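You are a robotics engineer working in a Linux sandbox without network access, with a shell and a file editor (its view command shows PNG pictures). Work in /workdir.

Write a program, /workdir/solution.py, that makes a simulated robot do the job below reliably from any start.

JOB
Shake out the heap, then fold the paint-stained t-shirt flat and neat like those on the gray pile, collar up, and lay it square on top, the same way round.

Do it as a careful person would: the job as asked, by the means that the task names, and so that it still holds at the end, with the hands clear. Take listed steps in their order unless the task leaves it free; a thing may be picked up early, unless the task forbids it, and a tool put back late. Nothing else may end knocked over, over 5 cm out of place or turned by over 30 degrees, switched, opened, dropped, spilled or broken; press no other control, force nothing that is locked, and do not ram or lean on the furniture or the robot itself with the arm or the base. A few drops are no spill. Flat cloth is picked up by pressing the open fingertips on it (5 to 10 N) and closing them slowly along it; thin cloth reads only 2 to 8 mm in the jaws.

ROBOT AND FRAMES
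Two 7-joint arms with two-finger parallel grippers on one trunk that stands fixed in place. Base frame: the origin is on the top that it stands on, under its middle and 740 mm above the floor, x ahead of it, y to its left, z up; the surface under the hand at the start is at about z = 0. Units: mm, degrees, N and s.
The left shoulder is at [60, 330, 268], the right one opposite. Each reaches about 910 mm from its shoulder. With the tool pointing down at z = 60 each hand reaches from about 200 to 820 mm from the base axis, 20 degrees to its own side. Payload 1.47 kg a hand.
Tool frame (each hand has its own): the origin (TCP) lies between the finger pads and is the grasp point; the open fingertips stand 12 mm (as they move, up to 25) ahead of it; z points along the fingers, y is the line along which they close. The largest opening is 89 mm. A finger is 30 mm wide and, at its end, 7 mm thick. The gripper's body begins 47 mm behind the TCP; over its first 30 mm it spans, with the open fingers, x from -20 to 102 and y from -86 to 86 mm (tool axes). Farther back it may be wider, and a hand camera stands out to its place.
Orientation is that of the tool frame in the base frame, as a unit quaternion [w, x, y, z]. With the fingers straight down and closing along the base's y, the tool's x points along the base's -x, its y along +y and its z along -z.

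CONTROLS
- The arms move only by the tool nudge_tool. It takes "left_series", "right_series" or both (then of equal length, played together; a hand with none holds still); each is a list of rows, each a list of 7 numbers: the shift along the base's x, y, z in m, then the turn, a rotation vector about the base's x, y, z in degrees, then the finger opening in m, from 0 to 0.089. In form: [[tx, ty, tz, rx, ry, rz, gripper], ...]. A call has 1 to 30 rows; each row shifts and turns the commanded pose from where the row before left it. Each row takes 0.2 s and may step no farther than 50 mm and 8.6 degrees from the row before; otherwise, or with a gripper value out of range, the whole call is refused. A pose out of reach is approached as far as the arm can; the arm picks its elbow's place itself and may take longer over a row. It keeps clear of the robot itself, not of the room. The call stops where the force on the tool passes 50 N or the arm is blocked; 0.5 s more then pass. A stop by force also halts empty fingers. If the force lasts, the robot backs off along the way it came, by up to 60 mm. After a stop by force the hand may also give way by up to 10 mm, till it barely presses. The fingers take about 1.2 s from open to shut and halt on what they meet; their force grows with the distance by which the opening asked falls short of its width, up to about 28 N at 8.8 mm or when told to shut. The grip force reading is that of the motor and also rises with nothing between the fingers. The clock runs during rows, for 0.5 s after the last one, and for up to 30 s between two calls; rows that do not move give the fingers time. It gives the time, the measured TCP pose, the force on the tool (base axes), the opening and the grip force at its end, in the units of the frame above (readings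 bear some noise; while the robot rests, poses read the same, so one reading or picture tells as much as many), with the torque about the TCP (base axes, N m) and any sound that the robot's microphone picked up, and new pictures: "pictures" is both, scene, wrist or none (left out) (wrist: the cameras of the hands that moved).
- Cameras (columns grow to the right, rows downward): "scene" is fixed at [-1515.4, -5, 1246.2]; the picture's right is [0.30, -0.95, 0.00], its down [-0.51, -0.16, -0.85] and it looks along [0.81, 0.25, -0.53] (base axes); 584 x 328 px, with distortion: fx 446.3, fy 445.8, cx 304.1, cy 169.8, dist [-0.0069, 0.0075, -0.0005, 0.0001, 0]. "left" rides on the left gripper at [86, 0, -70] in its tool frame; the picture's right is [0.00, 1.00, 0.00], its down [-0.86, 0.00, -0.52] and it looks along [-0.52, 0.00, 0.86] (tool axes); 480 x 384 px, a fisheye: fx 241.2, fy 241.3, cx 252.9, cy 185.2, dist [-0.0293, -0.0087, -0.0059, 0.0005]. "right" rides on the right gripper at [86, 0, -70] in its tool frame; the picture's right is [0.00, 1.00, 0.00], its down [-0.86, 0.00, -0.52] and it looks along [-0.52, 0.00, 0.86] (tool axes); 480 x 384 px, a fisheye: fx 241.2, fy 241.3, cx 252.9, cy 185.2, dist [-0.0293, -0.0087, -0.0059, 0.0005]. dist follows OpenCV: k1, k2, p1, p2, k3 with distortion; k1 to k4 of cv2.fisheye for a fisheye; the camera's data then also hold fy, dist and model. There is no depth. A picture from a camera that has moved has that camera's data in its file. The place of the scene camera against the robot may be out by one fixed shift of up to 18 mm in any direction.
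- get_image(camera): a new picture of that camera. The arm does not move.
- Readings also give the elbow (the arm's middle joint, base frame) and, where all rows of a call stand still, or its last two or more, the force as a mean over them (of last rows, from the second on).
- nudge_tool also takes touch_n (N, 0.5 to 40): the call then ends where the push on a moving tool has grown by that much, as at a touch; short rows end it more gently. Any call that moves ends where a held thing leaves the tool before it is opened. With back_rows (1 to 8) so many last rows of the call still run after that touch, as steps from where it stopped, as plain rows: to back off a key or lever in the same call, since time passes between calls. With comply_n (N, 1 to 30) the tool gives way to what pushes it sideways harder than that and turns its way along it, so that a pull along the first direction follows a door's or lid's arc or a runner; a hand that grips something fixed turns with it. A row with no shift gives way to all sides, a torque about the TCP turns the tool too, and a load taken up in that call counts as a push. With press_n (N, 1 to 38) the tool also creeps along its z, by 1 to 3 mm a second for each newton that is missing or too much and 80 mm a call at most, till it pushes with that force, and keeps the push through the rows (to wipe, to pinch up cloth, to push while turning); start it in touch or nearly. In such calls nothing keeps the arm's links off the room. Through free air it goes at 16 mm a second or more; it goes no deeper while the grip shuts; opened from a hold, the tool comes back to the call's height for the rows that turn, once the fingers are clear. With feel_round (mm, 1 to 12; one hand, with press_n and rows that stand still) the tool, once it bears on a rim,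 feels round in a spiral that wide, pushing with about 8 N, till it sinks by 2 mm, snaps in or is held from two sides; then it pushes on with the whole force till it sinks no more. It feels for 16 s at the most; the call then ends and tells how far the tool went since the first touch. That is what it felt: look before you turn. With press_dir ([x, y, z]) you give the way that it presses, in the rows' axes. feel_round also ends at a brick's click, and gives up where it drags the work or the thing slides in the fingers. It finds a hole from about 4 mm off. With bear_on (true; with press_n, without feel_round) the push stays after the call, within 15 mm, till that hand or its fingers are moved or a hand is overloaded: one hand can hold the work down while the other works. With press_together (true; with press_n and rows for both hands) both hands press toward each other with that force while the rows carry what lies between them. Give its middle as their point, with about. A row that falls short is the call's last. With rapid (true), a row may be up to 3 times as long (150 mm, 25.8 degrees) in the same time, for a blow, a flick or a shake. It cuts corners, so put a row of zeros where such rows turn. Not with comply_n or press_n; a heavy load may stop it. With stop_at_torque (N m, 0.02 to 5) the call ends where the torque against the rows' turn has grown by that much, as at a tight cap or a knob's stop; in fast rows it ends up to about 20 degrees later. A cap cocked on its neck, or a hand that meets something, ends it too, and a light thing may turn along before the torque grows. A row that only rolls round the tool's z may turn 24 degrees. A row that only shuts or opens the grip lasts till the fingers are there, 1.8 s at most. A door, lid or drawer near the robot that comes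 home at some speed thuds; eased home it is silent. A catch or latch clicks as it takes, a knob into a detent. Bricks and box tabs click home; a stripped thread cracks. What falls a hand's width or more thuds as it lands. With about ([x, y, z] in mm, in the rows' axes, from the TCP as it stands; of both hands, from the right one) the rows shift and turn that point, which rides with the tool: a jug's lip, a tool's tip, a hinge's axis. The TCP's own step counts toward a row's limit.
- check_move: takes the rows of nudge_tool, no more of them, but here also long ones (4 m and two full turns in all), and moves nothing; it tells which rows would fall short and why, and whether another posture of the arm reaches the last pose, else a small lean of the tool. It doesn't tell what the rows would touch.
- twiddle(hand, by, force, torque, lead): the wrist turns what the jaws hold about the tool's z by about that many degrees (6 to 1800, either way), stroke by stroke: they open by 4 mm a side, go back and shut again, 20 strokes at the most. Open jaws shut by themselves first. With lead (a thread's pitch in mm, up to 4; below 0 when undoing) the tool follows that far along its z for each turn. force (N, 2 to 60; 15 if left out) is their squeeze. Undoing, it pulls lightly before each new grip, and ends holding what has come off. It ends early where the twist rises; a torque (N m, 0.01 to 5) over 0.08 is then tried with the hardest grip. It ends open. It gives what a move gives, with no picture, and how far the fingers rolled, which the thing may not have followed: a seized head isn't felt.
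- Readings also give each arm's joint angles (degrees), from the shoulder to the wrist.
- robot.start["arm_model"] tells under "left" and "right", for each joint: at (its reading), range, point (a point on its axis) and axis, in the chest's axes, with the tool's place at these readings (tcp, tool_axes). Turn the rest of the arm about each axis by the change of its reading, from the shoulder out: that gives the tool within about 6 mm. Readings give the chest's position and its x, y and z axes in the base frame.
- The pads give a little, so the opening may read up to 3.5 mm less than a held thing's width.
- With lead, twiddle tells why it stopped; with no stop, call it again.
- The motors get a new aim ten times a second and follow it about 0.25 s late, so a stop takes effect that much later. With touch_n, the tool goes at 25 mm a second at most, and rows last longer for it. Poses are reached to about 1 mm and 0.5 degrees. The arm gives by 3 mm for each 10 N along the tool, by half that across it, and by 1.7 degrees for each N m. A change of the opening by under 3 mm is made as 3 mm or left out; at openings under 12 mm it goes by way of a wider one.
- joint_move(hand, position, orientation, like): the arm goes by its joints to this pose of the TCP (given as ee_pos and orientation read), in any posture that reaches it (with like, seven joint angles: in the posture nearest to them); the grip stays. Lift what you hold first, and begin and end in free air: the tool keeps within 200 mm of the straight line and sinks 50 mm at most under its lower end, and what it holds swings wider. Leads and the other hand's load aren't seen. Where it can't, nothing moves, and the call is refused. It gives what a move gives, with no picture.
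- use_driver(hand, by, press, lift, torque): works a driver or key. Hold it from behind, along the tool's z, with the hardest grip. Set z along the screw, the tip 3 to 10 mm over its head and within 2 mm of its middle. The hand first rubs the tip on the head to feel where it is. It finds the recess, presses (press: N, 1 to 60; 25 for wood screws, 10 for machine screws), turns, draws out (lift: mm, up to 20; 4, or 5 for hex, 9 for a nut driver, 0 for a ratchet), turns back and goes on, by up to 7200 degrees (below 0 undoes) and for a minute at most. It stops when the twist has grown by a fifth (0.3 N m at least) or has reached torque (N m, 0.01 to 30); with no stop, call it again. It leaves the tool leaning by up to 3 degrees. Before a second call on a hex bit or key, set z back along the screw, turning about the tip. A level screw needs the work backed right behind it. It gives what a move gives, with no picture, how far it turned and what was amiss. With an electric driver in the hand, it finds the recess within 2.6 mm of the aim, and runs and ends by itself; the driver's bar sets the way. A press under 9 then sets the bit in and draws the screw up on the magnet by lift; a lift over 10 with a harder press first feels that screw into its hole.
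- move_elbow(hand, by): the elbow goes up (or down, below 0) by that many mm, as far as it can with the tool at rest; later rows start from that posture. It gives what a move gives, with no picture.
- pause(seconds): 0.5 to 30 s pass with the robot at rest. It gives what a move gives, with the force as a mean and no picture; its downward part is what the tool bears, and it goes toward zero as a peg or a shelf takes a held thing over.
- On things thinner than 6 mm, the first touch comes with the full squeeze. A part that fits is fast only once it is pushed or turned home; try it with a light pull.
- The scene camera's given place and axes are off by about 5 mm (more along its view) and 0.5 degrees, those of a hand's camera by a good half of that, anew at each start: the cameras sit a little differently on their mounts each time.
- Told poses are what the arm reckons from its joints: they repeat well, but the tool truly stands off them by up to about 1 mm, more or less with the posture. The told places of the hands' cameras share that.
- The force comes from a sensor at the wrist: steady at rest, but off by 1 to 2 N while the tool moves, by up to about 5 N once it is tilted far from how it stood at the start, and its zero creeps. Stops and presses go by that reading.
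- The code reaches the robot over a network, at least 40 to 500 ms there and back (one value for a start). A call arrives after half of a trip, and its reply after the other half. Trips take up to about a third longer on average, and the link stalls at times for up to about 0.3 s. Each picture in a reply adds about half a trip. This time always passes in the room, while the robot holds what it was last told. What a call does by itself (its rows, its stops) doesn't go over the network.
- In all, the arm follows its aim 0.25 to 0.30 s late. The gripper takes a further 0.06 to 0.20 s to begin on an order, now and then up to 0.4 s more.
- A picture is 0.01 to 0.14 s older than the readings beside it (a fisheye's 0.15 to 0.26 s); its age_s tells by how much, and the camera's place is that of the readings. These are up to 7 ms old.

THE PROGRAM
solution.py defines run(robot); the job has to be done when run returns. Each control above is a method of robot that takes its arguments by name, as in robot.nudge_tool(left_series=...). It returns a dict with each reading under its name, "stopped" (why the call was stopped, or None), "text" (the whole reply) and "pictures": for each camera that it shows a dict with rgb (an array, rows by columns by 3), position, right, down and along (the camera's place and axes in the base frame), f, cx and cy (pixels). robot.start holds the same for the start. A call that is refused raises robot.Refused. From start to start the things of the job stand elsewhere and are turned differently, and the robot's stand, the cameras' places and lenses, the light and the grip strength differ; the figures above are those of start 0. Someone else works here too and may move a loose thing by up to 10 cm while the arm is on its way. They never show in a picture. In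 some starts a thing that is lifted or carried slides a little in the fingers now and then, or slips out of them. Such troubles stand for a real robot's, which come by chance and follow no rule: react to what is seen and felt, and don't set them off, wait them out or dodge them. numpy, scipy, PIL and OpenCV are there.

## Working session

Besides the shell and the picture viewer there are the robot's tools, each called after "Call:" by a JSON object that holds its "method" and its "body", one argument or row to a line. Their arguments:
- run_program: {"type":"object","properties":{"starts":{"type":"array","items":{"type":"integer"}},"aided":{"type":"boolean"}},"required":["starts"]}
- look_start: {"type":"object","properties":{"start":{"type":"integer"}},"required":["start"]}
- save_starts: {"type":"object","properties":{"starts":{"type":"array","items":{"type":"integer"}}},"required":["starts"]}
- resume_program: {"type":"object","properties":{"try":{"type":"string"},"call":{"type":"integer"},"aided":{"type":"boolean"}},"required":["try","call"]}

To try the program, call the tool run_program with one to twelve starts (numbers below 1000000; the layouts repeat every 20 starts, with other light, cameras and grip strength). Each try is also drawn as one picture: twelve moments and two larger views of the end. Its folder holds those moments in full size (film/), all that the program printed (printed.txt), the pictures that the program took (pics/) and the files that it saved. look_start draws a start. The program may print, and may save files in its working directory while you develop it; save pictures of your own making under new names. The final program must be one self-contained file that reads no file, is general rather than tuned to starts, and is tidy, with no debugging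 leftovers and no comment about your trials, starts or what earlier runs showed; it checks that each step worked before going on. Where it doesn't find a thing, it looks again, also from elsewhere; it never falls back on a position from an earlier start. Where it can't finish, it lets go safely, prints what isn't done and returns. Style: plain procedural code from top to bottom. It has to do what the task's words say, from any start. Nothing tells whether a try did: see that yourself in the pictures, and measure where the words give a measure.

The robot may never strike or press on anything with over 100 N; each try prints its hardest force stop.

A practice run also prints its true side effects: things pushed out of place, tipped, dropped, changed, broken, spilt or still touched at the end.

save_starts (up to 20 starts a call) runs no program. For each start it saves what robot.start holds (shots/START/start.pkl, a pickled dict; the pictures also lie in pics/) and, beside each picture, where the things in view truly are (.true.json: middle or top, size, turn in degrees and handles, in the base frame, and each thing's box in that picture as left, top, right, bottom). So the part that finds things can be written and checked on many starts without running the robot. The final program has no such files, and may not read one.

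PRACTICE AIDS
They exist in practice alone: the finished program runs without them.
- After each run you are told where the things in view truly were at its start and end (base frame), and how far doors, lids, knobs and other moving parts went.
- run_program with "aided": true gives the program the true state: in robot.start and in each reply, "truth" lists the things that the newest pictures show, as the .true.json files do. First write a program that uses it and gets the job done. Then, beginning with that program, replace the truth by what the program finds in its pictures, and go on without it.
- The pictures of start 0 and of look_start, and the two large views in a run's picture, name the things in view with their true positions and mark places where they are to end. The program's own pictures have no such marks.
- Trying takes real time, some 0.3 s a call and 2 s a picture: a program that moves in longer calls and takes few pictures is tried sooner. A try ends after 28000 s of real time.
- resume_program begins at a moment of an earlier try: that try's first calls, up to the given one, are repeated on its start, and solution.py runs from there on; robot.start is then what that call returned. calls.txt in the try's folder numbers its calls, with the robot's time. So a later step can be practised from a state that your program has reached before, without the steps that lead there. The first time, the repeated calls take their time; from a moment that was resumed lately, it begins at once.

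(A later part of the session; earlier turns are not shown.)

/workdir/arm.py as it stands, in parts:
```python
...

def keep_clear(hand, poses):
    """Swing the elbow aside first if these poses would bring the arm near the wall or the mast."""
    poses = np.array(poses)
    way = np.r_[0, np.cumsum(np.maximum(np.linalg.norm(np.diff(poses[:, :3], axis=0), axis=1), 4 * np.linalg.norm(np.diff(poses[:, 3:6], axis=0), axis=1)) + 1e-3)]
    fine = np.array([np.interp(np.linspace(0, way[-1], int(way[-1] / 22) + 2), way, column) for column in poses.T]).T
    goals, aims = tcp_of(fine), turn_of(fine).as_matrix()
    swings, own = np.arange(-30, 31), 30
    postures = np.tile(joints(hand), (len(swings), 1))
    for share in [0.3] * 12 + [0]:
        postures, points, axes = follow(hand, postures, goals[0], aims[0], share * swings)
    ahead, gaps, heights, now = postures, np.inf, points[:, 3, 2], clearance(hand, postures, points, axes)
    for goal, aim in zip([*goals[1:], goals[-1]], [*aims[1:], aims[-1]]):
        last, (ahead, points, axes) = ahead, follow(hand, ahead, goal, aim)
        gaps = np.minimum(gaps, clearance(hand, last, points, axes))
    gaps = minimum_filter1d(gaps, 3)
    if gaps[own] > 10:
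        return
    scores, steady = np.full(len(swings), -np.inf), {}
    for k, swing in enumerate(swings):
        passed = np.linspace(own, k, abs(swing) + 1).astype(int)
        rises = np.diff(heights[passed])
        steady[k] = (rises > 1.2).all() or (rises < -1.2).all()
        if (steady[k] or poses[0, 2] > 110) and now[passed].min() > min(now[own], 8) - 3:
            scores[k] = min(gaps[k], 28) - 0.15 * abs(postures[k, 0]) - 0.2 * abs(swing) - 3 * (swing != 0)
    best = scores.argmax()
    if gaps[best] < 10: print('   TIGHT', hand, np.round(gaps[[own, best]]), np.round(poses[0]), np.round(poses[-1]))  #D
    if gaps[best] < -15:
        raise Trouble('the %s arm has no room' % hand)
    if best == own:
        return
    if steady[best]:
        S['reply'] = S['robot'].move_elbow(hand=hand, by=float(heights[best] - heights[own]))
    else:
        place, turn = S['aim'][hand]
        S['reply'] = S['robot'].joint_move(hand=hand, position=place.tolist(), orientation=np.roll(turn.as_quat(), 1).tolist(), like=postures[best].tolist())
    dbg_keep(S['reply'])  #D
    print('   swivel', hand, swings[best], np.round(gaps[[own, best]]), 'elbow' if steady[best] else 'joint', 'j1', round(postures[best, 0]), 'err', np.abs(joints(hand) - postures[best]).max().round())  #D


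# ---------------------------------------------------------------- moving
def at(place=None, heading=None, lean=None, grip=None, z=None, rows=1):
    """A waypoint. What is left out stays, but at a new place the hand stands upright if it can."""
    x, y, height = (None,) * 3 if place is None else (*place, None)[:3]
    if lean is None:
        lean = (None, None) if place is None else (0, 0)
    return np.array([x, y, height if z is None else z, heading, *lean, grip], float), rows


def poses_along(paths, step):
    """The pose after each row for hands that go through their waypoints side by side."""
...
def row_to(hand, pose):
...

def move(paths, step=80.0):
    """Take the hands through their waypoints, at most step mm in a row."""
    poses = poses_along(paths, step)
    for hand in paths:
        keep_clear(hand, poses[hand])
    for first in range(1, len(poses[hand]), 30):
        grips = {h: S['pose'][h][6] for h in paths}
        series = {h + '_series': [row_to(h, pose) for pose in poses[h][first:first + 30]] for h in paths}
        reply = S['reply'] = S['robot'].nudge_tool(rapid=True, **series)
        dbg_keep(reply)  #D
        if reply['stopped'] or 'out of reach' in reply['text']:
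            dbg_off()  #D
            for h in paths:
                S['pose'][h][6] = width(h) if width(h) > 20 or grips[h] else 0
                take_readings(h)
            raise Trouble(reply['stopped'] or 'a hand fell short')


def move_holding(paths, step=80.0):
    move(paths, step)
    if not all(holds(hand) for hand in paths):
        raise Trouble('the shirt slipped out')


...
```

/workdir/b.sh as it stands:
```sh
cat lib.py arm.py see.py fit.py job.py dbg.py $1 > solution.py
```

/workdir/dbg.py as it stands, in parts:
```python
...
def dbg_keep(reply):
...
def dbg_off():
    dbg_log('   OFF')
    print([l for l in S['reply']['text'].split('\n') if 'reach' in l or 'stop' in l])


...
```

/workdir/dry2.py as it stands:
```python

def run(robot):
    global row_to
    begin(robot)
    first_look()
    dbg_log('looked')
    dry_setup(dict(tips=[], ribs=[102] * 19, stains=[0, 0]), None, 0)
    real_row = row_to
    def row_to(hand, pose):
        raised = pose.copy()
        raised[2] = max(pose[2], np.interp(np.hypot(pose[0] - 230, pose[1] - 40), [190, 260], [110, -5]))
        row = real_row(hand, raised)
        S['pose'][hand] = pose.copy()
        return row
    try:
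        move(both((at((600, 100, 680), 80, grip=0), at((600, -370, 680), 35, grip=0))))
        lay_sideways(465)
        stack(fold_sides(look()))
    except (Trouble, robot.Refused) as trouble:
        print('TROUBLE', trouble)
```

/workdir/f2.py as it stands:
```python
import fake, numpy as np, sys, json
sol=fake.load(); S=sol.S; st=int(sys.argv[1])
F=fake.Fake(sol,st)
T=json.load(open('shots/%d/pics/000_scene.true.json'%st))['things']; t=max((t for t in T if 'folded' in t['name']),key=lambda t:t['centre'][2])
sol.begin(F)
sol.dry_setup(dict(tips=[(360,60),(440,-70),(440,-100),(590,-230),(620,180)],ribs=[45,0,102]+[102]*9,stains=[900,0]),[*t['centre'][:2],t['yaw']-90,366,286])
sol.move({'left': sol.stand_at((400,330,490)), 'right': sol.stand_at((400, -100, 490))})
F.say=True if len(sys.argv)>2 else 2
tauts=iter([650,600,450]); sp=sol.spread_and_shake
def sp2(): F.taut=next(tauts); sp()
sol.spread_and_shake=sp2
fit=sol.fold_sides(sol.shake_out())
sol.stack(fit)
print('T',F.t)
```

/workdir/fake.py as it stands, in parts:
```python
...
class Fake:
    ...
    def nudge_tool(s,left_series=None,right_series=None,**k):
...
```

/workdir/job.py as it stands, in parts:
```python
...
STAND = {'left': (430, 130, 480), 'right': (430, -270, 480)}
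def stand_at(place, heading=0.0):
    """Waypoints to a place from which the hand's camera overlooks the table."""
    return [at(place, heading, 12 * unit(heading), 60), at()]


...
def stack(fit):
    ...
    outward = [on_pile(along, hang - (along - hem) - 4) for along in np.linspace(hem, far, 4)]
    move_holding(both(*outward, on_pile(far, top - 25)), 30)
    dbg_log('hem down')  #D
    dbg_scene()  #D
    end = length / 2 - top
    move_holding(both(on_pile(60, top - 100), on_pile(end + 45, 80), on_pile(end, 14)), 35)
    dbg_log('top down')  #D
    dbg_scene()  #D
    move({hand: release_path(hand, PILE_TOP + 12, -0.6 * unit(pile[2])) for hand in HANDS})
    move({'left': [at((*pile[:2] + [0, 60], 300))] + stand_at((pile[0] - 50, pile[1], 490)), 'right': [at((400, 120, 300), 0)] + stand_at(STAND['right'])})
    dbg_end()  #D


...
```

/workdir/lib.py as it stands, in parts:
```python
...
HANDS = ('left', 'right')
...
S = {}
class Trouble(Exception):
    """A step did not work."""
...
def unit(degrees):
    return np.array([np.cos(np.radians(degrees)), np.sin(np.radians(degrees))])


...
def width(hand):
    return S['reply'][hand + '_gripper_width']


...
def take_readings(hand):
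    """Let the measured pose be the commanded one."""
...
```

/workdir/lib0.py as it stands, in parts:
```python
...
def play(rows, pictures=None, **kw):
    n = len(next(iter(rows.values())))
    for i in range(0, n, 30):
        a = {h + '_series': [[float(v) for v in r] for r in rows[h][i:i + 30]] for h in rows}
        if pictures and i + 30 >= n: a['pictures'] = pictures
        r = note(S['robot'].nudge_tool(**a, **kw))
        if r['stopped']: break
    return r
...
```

```bash
cd /workdir; python - <<'EOF'
s=open('arm.py').read()
s=s.replace('''def keep_clear(hand, poses):
    """Swing the elbow aside first if these poses would bring the arm near the wall or the mast."""''','''def keep_clear(hand, poses, least):
    """Swing the elbow aside if these poses would bring the arm near something; False if no posture leaves the least room."""''')
s=s.replace("""    if gaps[own] > 10:
        return
""","""    if gaps[own] > 10:
        return True
""")
s=s.replace("""    if gaps[best] < -15:
        raise Trouble('the %s arm has no room' % hand)
    if best == own:
        return
""","""    if gaps[best] < least or best == own:
        return gaps[best] >= least
""")
s=s.replace("""postures[best]).max().round())  #D
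""","""postures[best]).max().round())  #D
    return True
""")
a=s.index("def move(paths"); b=s.index("def move_holding")
s=s[:a]+'''def play(poses):
    """Send the rows to these poses, in parts if they are many or need more than one posture."""
    rows = len(next(iter(poses.values()))) - 1
    if rows > 30 or not all(keep_clear(hand, poses[hand], 8 if rows > 4 else -10) for hand in poses):
        if rows <= 4:
            raise Trouble('an arm has no room')
        play({hand: part[:rows // 2 + 1] for hand, part in poses.items()})
        play({hand: part[rows // 2:] for hand, part in poses.items()})
        return
    series = {hand + '_series': [row_to(hand, pose) for pose in part[1:]] for hand, part in poses.items()}
    reply = S['reply'] = S['robot'].nudge_tool(rapid=True, **series)
    dbg_keep(reply)  #D
    if reply['stopped'] or 'out of reach' in reply['text']:
        dbg_off()  #D
        for hand, part in poses.items():
            S['pose'][hand][6] = 0 if width(hand) < 15 and 0 in (part[0][6], part[-1][6]) else width(hand)
            take_readings(hand)
        if reply['stopped'] or any(np.linalg.norm((S['pose'][hand] - part[-1])[[0, 1, 2, 6]]) > 12 for hand, part in poses.items()):
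            raise Trouble(reply['stopped'] or 'a hand fell short')


def move(paths, step=80.0):
    """Take the hands through their waypoints, at most step mm in a row."""
    play(poses_along(paths, step))


'''+s[b:]
open('arm.py','w').write(s)
s=open('job.py').read()
s=s.replace("""-0.6 * unit(pile[2])) for hand in HANDS})""","""-0.25 * unit(pile[2])) for hand in HANDS})""")
s=s.replace("""'right': [at((400, 120, 300), 0)] + stand_at(STAND['right'])})""","""'right': [at((420, 170, 300))] + stand_at((430, -130, 480))})""")
open('job.py','w').write(s)
EOF
sh b.sh dry.py; for s in 10 8 2 13 19 3; do echo == $s; python f2.py $s 2>&1 | grep -v "gap\|stains\|fit \|edge\|pile\| -- \|turn"; done;  cat dry.py dry2.py > tmp/dd.py; sed -i "s/^FACE_LINE = .*/FACE_LINE = -1/" tmp/dd.py; sh b.sh tmp/dd.py
```

```text
== 10
t=3.5 rows=14 l [396, 330, 510] miss=0 v=12 r [396, -100, 510] miss=0 v=14 (6, 6) arms=168 wall=43 mast=259 base=192 cramp=418 j7=48 
   swivel right -7 [ 3. 35.] joint j1 1 err 0.0
   swivel right 11 [ 5. 31.] joint j1 -3 err 0.0
   swivel right 4 [ 8. 28.] joint j1 0 err 0.0
   strip [-141.  140.   -1.  601.] [[-117.  563.]
 [ 116.  563.]]
t=148.5 rows=19 l [192, 130, 25] miss=0 v=14 r [417, 185, 24] miss=0 v=34 (1, 1) arms=-28 wall=112 mast=103 base=89 cramp=236 j7=89   <<<<
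t=152.4 rows=16 l [316, 173, 652] miss=0 v=10 r [497, 15, 647] miss=0 v=15 (1, 1) arms=-6 wall=123 mast=107 base=115 cramp=235 j7=90   <<<<
T 168.10000000000008
== 8
t=3.5 rows=14 l [396, 330, 510] miss=0 v=12 r [396, -100, 510] miss=0 v=14 (6, 6) arms=167 wall=36 mast=248 base=201 cramp=416 j7=30 
   swivel right -8 [-0. 37.] joint j1 0 err 0.0
   swivel right 12 [ 4. 30.] joint j1 -2 err 0.0
   swivel right 8 [-10.  30.] joint j1 1 err 0.0
   strip [-141.  140.   -1.  601.] [[-117.  563.]
 [ 116.  563.]]
   swivel right 5 [ 9. 29.] elbow j1 -92 err 0.0
t=165.6 rows=14 l [305, 642, 87] miss=0 v=11 r [226, 410, 84] miss=0 v=3 (0, 1) arms=7 wall=128 mast=33 base=8 cramp=329 j7=26   <<<<
t=167.7 rows=7 l [291, 647, 194] miss=0 v=14 r [211, 414, 200] miss=0 v=4 (0, 1) arms=2 wall=128 mast=30 base=-1 cramp=327 j7=26   <<<<
T 171.20000000000005
== 2
t=3.5 rows=14 l [396, 330, 510] miss=0 v=11 r [396, -100, 510] miss=0 v=14 (6, 6) arms=147 wall=71 mast=251 base=202 cramp=419 j7=39 
   swivel right 12 [-1. 28.] joint j1 0 err 0.0
   swivel right 5 [ 2. 24.] joint j1 6 err 0.0
   strip [-141.  140.   -1.  601.] [[-117.  564.]
 [ 116.  562.]]
   swivel right -10 [ 9. 28.] joint j1 32 err 0.0
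T 168.10000000000005
== 13
t=3.5 rows=14 l [396, 330, 510] miss=0 v=13 r [396, -100, 510] miss=0 v=14 (6, 6) arms=199 wall=41 mast=259 base=208 cramp=407 j7=30 
   swivel right -8 [-0. 37.] joint j1 -1 err 0.0
   swivel right 13 [-3. 29.] joint j1 1 err 0.0
   swivel right 4 [ 5. 26.] joint j1 2 err 0.0
   swivel right 5 [ 5. 27.] joint j1 5 err 0.0
   strip [-141.  140.   -1.  601.] [[-117.  564.]
 [ 116.  562.]]
   swivel right -14 [ 0. 32.] joint j1 21 err 0.0
T 170.70000000000005
== 19
t=3.5 rows=14 l [396, 330, 510] miss=0 v=12 r [396, -100, 510] miss=0 v=14 (5, 5) arms=141 wall=56 mast=259 base=203 cramp=425 j7=48 
   swivel right -7 [-1. 30.] joint j1 -1 err 0.0
   swivel right 15 [-8. 28.] joint j1 1 err 0.0
   swivel right 4 [ 7. 27.] joint j1 3 err 0.0
   swivel right 4 [ 7. 27.] joint j1 3 err 0.0
   strip [-141.  140.   -1.  600.] [[-117.  563.]
 [ 116.  562.]]
T 168.70000000000002
== 3
t=3.5 rows=14 l [396, 330, 510] miss=0 v=12 r [396, -100, 510] miss=0 v=14 (6, 6) arms=173 wall=33 mast=259 base=192 cramp=401 j7=36 
   swivel right -8 [-1. 36.] joint j1 0 err 0.0
   swivel right 12 [ 5. 28.] joint j1 -1 err 0.0
   swivel right 8 [-9. 31.] joint j1 2 err 0.0
   strip [-141.  140.   -1.  601.] [[-117.  563.]
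 [ 116.  563.]]
   swivel right -9 [ 0. 30.] joint j1 32 err 0.0
T 168.90000000000003
```

Call:
{"method": "run_program", "body": {
  "starts": [10,8,2,3],
  "aided": true
}}

```text
start 10: the program ran to its end; ended at 82 s after 28 calls; force stops 0; side effects: none; picture: runs/013_start10/film.png
truly, at the start (base frame, mm): paint-stained t-shirt middle [230.0, 40.0, 40.0], its own corners (two of the hem, then the upper outer ends) [[94.0, 0.0, 2.0], [226.0, 46.0, 1.0], [198.0, -72.0, 2.0], [131.0, 64.0, 1.0]], the middle of its top edge [356.0, 105.0, 2.0], 13% lying open; folded gray t-shirt middle [429.0, 507.0, 38.0], turned 106.0 degrees; folded gray t-shirt middle [431.0, 511.0, 19.0], turned 105.0 degrees; shirt board middle [426.0, 510.0, 5.0], turned 105.0 degrees
truly, at the end (base frame, mm): paint-stained t-shirt middle [229.0, 40.0, 40.0], its own corners (two of the hem, then the upper outer ends) [[94.0, 0.0, 2.0], [225.0, 45.0, 1.0], [199.0, -72.0, 2.0], [131.0, 64.0, 1.0]], the middle of its top edge [356.0, 105.0, 2.0], 13% lying open

start 8: the program ran to its end; ended at 88 s after 27 calls; force stops 0; side effects: none; picture: runs/013_start8/film.png
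truly, at the start (base frame, mm): paint-stained t-shirt middle [230.0, 40.0, 40.0], its own corners (two of the hem, then the upper outer ends) [[98.0, 90.0, 2.0], [230.0, 47.0, 1.0], [137.0, -30.0, 2.0], [166.0, 118.0, 1.0]], the middle of its top edge [370.0, 16.0, 2.0], 13% lying open; folded gray t-shirt middle [402.0, 485.0, 38.0], turned 71.0 degrees; folded gray t-shirt middle [405.0, 487.0, 19.0], turned 70.0 degrees; shirt board middle [401.0, 489.0, 5.0], turned 71.0 degrees
truly, at the end (base frame, mm): paint-stained t-shirt middle [229.0, 40.0, 40.0], its own corners (two of the hem, then the upper outer ends) [[98.0, 90.0, 2.0], [230.0, 47.0, 1.0], [137.0, -30.0, 2.0], [166.0, 118.0, 1.0]], the middle of its top edge [370.0, 16.0, 2.0], 13% lying open

start 2: the program ran to its end; ended at 81 s after 27 calls; force stops 0; side effects: none; picture: runs/013_start2/film.png
truly, at the start (base frame, mm): paint-stained t-shirt middle [230.0, 40.0, 40.0], its own corners (two of the hem, then the upper outer ends) [[118.0, 126.0, 2.0], [232.0, 47.0, 1.0], [121.0, 0.0, 2.0], [191.0, 134.0, 1.0]], the middle of its top edge [357.0, -23.0, 2.0], 13% lying open; folded gray t-shirt middle [413.0, 337.0, 38.0], turned 98.0 degrees; folded gray t-shirt middle [415.0, 340.0, 19.0], turned 97.0 degrees; shirt board middle [411.0, 340.0, 5.0], turned 98.0 degrees
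truly, at the end (base frame, mm): paint-stained t-shirt middle [229.0, 40.0, 39.0], its own corners (two of the hem, then the upper outer ends) [[117.0, 126.0, 2.0], [232.0, 47.0, 1.0], [121.0, -1.0, 2.0], [191.0, 134.0, 1.0]], the middle of its top edge [357.0, -23.0, 2.0], 13% lying open

start 3: the program ran to its end; ended at 80 s after 27 calls; force stops 0; side effects: none; picture: runs/013_start3/film.png
truly, at the start (base frame, mm): paint-stained t-shirt middle [230.0, 40.0, 40.0], its own corners (two of the hem, then the upper outer ends) [[90.0, 62.0, 2.0], [228.0, 47.0, 1.0], [153.0, -48.0, 2.0], [151.0, 104.0, 1.0]], the middle of its top edge [372.0, 45.0, 2.0], 13% lying open; folded gray t-shirt middle [413.0, 452.0, 38.0], turned 110.0 degrees; folded gray t-shirt middle [414.0, 455.0, 19.0], turned 109.0 degrees; shirt board middle [410.0, 454.0, 5.0], turned 110.0 degrees
truly, at the end (base frame, mm): paint-stained t-shirt middle [229.0, 40.0, 40.0], its own corners (two of the hem, then the upper outer ends) [[90.0, 62.0, 2.0], [228.0, 47.0, 1.0], [153.0, -48.0, 2.0], [151.0, 104.0, 1.0]], the middle of its top edge [372.0, 45.0, 2.0], 13% lying open
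```

```bash
cd /workdir; for s in 10 8 2 3; do echo == $s; grep -v "stains\|fit \|edge" runs/013_start$s/out.txt; cat runs/013_start$s/printed.txt; done
```

```text
== 10
   truth #0 [[94, 0, 2], [226, 46, 1], [198, -72, 2], [131, 64, 1], [356, 105, 2]] open 0.13 top 131.0 down
pile [435. 513.  17. 350. 282.]
looked #3 t=3.5 wall=8 | l [400, 330, 490] w=59.8 ff=0 F=[-0.2, 0.1, -0.1] | r [400, -100, 490] w=59.5 ff=0 F=[0.0, 0.1, 0.1]
   swivel right -6 [-13.  29.] joint j1 -1 err 1.0
folded #7 t=17.0 wall=52 | l [315, 81, 18] w=0.0 ff=19 F=[-0.4, 0.1, -0.1] | r [323, -384, 18] w=0.0 ff=18 F=[0.3, -0.1, 0.0]
far side #9 t=25.4 wall=65 | l [599, 141, -1] w=0.0 ff=17 F=[-0.1, 0.2, 0.0] | r [606, -324, -1] w=0.0 ff=20 F=[0.5, 0.2, 0.7]
folded #13 t=37.9 wall=106 | l [315, 80, 18] w=0.0 ff=17 F=[-0.1, 0.1, 0.1] | r [323, -384, 18] w=0.0 ff=20 F=[0.4, -0.1, 0.4]
   swivel right 8 [-8. 31.] joint j1 2 err 0.0
far side #16 t=47.5 wall=119 | l [599, 141, -1] w=0.0 ff=20 F=[0.1, 0.3, 0.4] | r [606, -324, -1] w=0.0 ff=20 F=[1.0, -0.8, 2.1]
folded #17 t=50.8 wall=125 | l [325, 83, 18] w=0.0 ff=20 F=[-0.1, -0.2, 0.0] | r [507, -345, 18] w=0.0 ff=20 F=[-0.1, -0.1, 0.1]
   strip [-141.  140.   -1.  601.] [[-117.  563.]
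 [ 116.  563.]]
   pile [436.08960342 513.69280243  16.26019909 348.80001343 280.4799762 ]
shoulders #21 t=60.9 wall=248 | l [188, 137, 1] w=0.0 ff=19 F=[0.1, 0.0, 0.1] | r [417, 185, -1] w=0.0 ff=20 F=[-0.1, 0.2, -0.1]
   swivel right -5 [  0. 101.] joint j1 -26 err 2.0
hanging #24 t=70.0 wall=289 | l [344, 608, 644] w=0.0 ff=20 F=[0.0, -0.1, 0.3] | r [409, 384, 644] w=0.0 ff=19 F=[0.5, 1.2, -0.7]
hem down #25 t=73.5 wall=293 | l [494, 652, 349] w=0.0 ff=19 F=[-0.3, 0.3, -0.1] | r [559, 428, 349] w=0.0 ff=19 F=[0.1, 1.1, -0.5]
top down #26 t=76.8 wall=299 | l [266, 586, 62] w=0.0 ff=20 F=[0.0, 0.1, -0.1] | r [332, 362, 62] w=0.0 ff=20 F=[0.1, 0.5, -0.3]
done #28 t=81.7 wall=306 | l [386, 514, 490] w=59.5 ff=0 F=[0.0, 0.1, 0.2] | r [430, -130, 480] w=59.5 ff=0 F=[-0.2, 0.2, 0.0]
== 8
   truth #0 [[98, 90, 2], [230, 47, 1], [137, -30, 2], [166, 118, 1], [370, 16, 2]] open 0.13 top 131.0 down
pile [416. 483. -18. 356. 282.]
looked #3 t=3.5 wall=9 | l [400, 330, 490] w=59.7 ff=0 F=[-0.3, 0.0, -0.1] | r [400, -100, 490] w=59.7 ff=0 F=[-0.3, 0.4, 0.2]
   swivel right -7 [-16.  32.] joint j1 -3 err 1.0
folded #7 t=17.5 wall=71 | l [315, 81, 18] w=0.0 ff=22 F=[-0.4, 0.4, 0.1] | r [323, -384, 18] w=0.0 ff=22 F=[-0.7, -0.7, 0.1]
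far side #9 t=25.5 wall=96 | l [599, 141, -1] w=0.0 ff=21 F=[0.3, -0.1, 1.1] | r [606, -324, -1] w=0.0 ff=22 F=[-0.1, -0.1, 0.6]
folded #13 t=37.9 wall=143 | l [315, 80, 18] w=0.0 ff=20 F=[-0.5, 0.2, 0.3] | r [323, -384, 18] w=0.0 ff=22 F=[-0.8, -0.4, 0.0]
   swivel right 8 [-11.  29.] joint j1 1 err 0.0
far side #16 t=48.0 wall=171 | l [599, 141, -1] w=0.0 ff=22 F=[0.9, -0.3, 1.9] | r [606, -324, -1] w=0.0 ff=22 F=[1.2, -0.3, 2.2]
folded #17 t=52.2 wall=178 | l [325, 83, 18] w=0.0 ff=22 F=[-0.2, -0.1, -0.2] | r [507, -345, 18] w=0.0 ff=23 F=[0.2, 0.4, 0.1]
   strip [-141.  140.   -1.  601.] [[-117.  563.]
 [ 116.  563.]]
   pile [414.70001221 483.09994507 -18.43495814 356.07240663 280.81017902]
shoulders #21 t=64.4 wall=253 | l [188, 137, 1] w=0.0 ff=21 F=[-0.4, -0.2, 0.1] | r [417, 185, -1] w=0.0 ff=21 F=[0.1, 0.3, 0.0]
hanging #23 t=73.0 wall=273 | l [393, 614, 644] w=0.0 ff=21 F=[-0.2, -0.4, -0.2] | r [319, 392, 644] w=0.0 ff=20 F=[2.4, 0.6, 1.0]
hem down #24 t=77.0 wall=280 | l [602, 544, 349] w=0.0 ff=21 F=[-0.1, -0.2, 0.0] | r [528, 322, 349] w=0.0 ff=21 F=[1.7, 0.9, 0.6]
top down #25 t=80.8 wall=286 | l [316, 639, 62] w=0.0 ff=21 F=[-0.1, 0.0, 0.0] | r [242, 418, 62] w=0.0 ff=20 F=[1.0, 0.2, -0.1]
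done #27 t=87.6 wall=294 | l [365, 483, 490] w=59.7 ff=0 F=[-0.1, -0.1, -0.1] | r [430, -130, 480] w=60.4 ff=0 F=[0.0, 0.5, 0.2]
== 2
   truth #0 [[118, 126, 2], [232, 47, 1], [121, 0, 2], [191, 134, 1], [357, -23, 2]] open 0.13 top 131.0 down
pile [426. 336.   8. 354. 282.]
looked #3 t=3.5 wall=9 | l [400, 330, 490] w=59.6 ff=0 F=[0.2, 0.0, 0.0] | r [400, -100, 490] w=59.6 ff=0 F=[0.4, -0.1, -0.5]
folded #6 t=14.6 wall=54 | l [315, 26, 18] w=0.0 ff=22 F=[0.2, 0.4, -0.2] | r [323, -439, 18] w=0.0 ff=23 F=[0.3, 0.2, -0.1]
   swivel right 5 [-2. 23.] joint j1 4 err 2.0
far side #9 t=23.9 wall=77 | l [599, 86, -1] w=0.0 ff=20 F=[1.5, -0.5, 2.1] | r [606, -379, -1] w=0.0 ff=23 F=[0.6, -1.3, 1.1]
folded #13 t=36.4 wall=119 | l [315, 25, 18] w=0.0 ff=20 F=[0.2, 0.2, -0.1] | r [323, -439, 18] w=0.0 ff=23 F=[0.7, 0.3, 0.1]
far side #15 t=44.5 wall=142 | l [599, 86, -1] w=0.0 ff=20 F=[1.7, -0.4, 2.4] | r [606, -379, -1] w=0.0 ff=22 F=[0.1, 0.2, 1.1]
folded #16 t=47.9 wall=146 | l [325, 28, 18] w=0.0 ff=21 F=[0.4, -0.2, -0.1] | r [507, -400, 18] w=0.0 ff=21 F=[0.5, -0.7, 0.3]
   strip [-141.  140.   -1.  601.] [[-117.  564.]
 [ 116.  562.]]
   pile [426.04260254 335.31085205   7.72182431 353.81305011 282.06290666]
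shoulders #20 t=58.2 wall=279 | l [188, 83, 0] w=0.0 ff=23 F=[0.5, 0.1, -0.2] | r [417, 129, -1] w=0.0 ff=22 F=[0.5, 0.1, -0.1]
hanging #22 t=66.4 wall=322 | l [349, 443, 644] w=0.0 ff=23 F=[0.8, 0.3, -1.0] | r [380, 211, 644] w=0.0 ff=22 F=[0.7, -0.5, -0.2]
hem down #23 t=70.6 wall=328 | l [567, 472, 349] w=0.0 ff=23 F=[0.3, -0.1, 0.1] | r [598, 241, 349] w=0.0 ff=22 F=[0.5, -0.5, 0.0]
top down #24 t=74.4 wall=334 | l [269, 432, 62] w=0.0 ff=23 F=[0.2, -0.3, 0.1] | r [300, 201, 62] w=0.0 ff=21 F=[0.6, -0.3, 0.3]
   swivel right -9 [ 9. 28.] elbow j1 43 err 7.0
done #27 t=80.8 wall=342 | l [376, 335, 490] w=60.1 ff=0 F=[0.1, -0.2, -0.2] | r [430, -130, 480] w=60.1 ff=0 F=[0.8, -0.3, 0.5]
== 3
   truth #0 [[90, 62, 2], [228, 47, 1], [153, -48, 2], [151, 104, 1], [372, 45, 2]] open 0.13 top 131.0 down
pile [424. 455.  21. 351. 281.]
looked #3 t=3.5 wall=9 | l [400, 330, 490] w=59.7 ff=0 F=[0.0, 0.1, -0.2] | r [400, -100, 490] w=60.0 ff=0 F=[-0.3, -0.2, -0.1]
   swivel right -7 [-18.  31.] joint j1 -2 err 1.0
folded #7 t=17.1 wall=49 | l [315, 81, 18] w=0.0 ff=23 F=[-0.9, 0.7, 0.4] | r [323, -384, 18] w=0.0 ff=23 F=[-0.1, -0.1, 0.0]
far side #9 t=24.8 wall=61 | l [599, 141, -1] w=0.0 ff=21 F=[-0.1, 0.3, 0.3] | r [606, -324, -1] w=0.0 ff=23 F=[0.0, 0.0, -0.1]
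folded #13 t=36.7 wall=103 | l [315, 80, 18] w=0.0 ff=22 F=[-1.0, 0.8, 0.3] | r [323, -384, 18] w=0.0 ff=23 F=[0.0, -0.2, -0.3]
   swivel right 8 [-9. 31.] joint j1 2 err 0.0
far side #16 t=45.8 wall=116 | l [599, 141, -1] w=0.0 ff=21 F=[0.4, 0.1, 0.8] | r [606, -324, -1] w=0.0 ff=21 F=[-0.3, -0.1, 0.4]
folded #17 t=49.0 wall=122 | l [325, 83, 18] w=0.0 ff=21 F=[0.0, 0.0, -0.3] | r [507, -345, 18] w=0.0 ff=21 F=[-0.2, -0.1, 0.1]
   strip [-141.  140.   -1.  601.] [[-117.  563.]
 [ 116.  563.]]
   pile [424.66833878 457.57126617  20.44954658 350.90699231 281.28469669]
shoulders #21 t=59.1 wall=231 | l [188, 137, 1] w=0.0 ff=21 F=[-0.1, 0.9, -0.3] | r [417, 185, -1] w=0.0 ff=22 F=[-0.1, -0.1, -0.2]
hanging #22 t=65.8 wall=263 | l [326, 545, 644] w=0.0 ff=20 F=[0.1, 0.9, -0.6] | r [407, 326, 644] w=0.0 ff=22 F=[-0.2, 0.3, 0.1]
   swivel right -15 [ 0. 31.] joint j1 47 err 2.0
hem down #24 t=71.3 wall=272 | l [519, 617, 349] w=0.0 ff=20 F=[-0.4, 0.0, -0.4] | r [600, 398, 349] w=0.0 ff=22 F=[-0.2, 0.3, -0.1]
top down #25 t=74.8 wall=278 | l [250, 517, 62] w=0.0 ff=20 F=[-0.4, 0.0, 0.1] | r [331, 298, 62] w=0.0 ff=23 F=[-0.3, 0.1, 0.0]
done #27 t=79.7 wall=284 | l [375, 458, 490] w=60.0 ff=0 F=[0.1, 0.2, -0.1] | r [430, -130, 480] w=60.4 ff=0 F=[0.1, -0.1, 0.1]
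```

```bash
cd /workdir; sh b.sh; python -c "import solution"
```

```text
(no output)
```

Call:
{"method": "run_program", "body": {
  "starts": [0,2,5,10],
  "aided": true
}}

```text
start 0: the program ran to its end; ended at 184 s after 96 calls; force stops 0; side effects: none; picture: runs/014_start0/film.png
truly, at the start (base frame, mm): paint-stained t-shirt middle [230.0, 40.0, 40.0], its own corners (two of the hem, then the upper outer ends) [[167.0, -87.0, 2.0], [223.0, 41.0, 1.0], [291.0, -59.0, 2.0], [146.0, -16.0, 1.0]], the middle of its top edge [267.0, 177.0, 2.0], 13% lying open; folded gray t-shirt middle [423.0, 487.0, 38.0], turned 80.0 degrees; folded gray t-shirt middle [426.0, 490.0, 19.0], turned 79.0 degrees; shirt board middle [422.0, 491.0, 5.0], turned 80.0 degrees
truly, at the end (base frame, mm): paint-stained t-shirt middle [387.0, -102.0, 8.0], its own corners (two of the hem, then the upper outer ends) [[351.0, -371.0, 9.0], [532.0, -383.0, 2.0], [696.0, 69.0, -11.0], [305.0, 79.0, 20.0]], the middle of its top edge [333.0, 157.0, 2.0], 66% lying open

start 2: the program ran to its end; ended at 217 s after 103 calls; force stops 0; side effects: none; picture: runs/014_start2/film.png
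truly, at the start (base frame, mm): paint-stained t-shirt middle [230.0, 40.0, 40.0], its own corners (two of the hem, then the upper outer ends) [[118.0, 126.0, 2.0], [232.0, 47.0, 1.0], [121.0, 0.0, 2.0], [191.0, 134.0, 1.0]], the middle of its top edge [357.0, -23.0, 2.0], 13% lying open; folded gray t-shirt middle [413.0, 337.0, 38.0], turned 98.0 degrees; folded gray t-shirt middle [415.0, 340.0, 19.0], turned 97.0 degrees; shirt board middle [411.0, 340.0, 5.0], turned 98.0 degrees
truly, at the end (base frame, mm): paint-stained t-shirt middle [362.0, -158.0, 12.0], its own corners (two of the hem, then the upper outer ends) [[544.0, -498.0, 4.0], [283.0, -445.0, 5.0], [290.0, 72.0, 1.0], [649.0, 26.0, 2.0]], the middle of its top edge [310.0, -48.0, 2.0], 55% lying open; folded gray t-shirt middle [413.0, 337.0, 38.0], turned 98.0 degrees; folded gray t-shirt middle [415.0, 340.0, 19.0], turned 97.0 degrees; shirt board middle [411.0, 340.0, 5.0], turned 98.0 degrees

start 5: the program ran to its end; ended at 134 s after 67 calls; force stops 0; side effects: none; picture: runs/014_start5/film.png
truly, at the start (base frame, mm): paint-stained t-shirt middle [230.0, 40.0, 40.0], its own corners (two of the hem, then the upper outer ends) [[134.0, 144.0, 2.0], [233.0, 46.0, 1.0], [115.0, 19.0, 2.0], [208.0, 139.0, 1.0]], the middle of its top edge [344.0, -44.0, 2.0], 13% lying open; folded gray t-shirt middle [425.0, 461.0, 38.0], turned 94.0 degrees; folded gray t-shirt middle [427.0, 464.0, 19.0], turned 92.0 degrees; shirt board middle [423.0, 464.0, 5.0], turned 93.0 degrees
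truly, at the end (base frame, mm): paint-stained t-shirt middle [394.0, -147.0, 7.0], its own corners (two of the hem, then the upper outer ends) [[322.0, -365.0, 31.0], [514.0, -378.0, 2.0], [692.0, 38.0, -13.0], [318.0, 65.0, 29.0]], the middle of its top edge [343.0, 122.0, 2.0], 64% lying open

start 10: the program ran to its end; ended at 314 s after 161 calls; force stops 0; side effects: sh tee is still touched; picture: runs/014_start10/film.png
truly, at the start (base frame, mm): paint-stained t-shirt middle [230.0, 40.0, 40.0], its own corners (two of the hem, then the upper outer ends) [[94.0, 0.0, 2.0], [226.0, 46.0, 1.0], [198.0, -72.0, 2.0], [131.0, 64.0, 1.0]], the middle of its top edge [356.0, 105.0, 2.0], 13% lying open; folded gray t-shirt middle [429.0, 507.0, 38.0], turned 106.0 degrees; folded gray t-shirt middle [431.0, 511.0, 19.0], turned 105.0 degrees; shirt board middle [426.0, 510.0, 5.0], turned 105.0 degrees
truly, at the end (base frame, mm): paint-stained t-shirt middle [335.0, -65.0, 27.0], its own corners (two of the hem, then the upper outer ends) [[412.0, -367.0, 9.0], [333.0, -383.0, 9.0], [322.0, 109.0, 74.0], [278.0, 75.0, 67.0]], the middle of its top edge [382.0, 26.0, 27.0], 40% lying open; folded gray t-shirt middle [429.0, 507.0, 38.0], turned 106.0 degrees
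```

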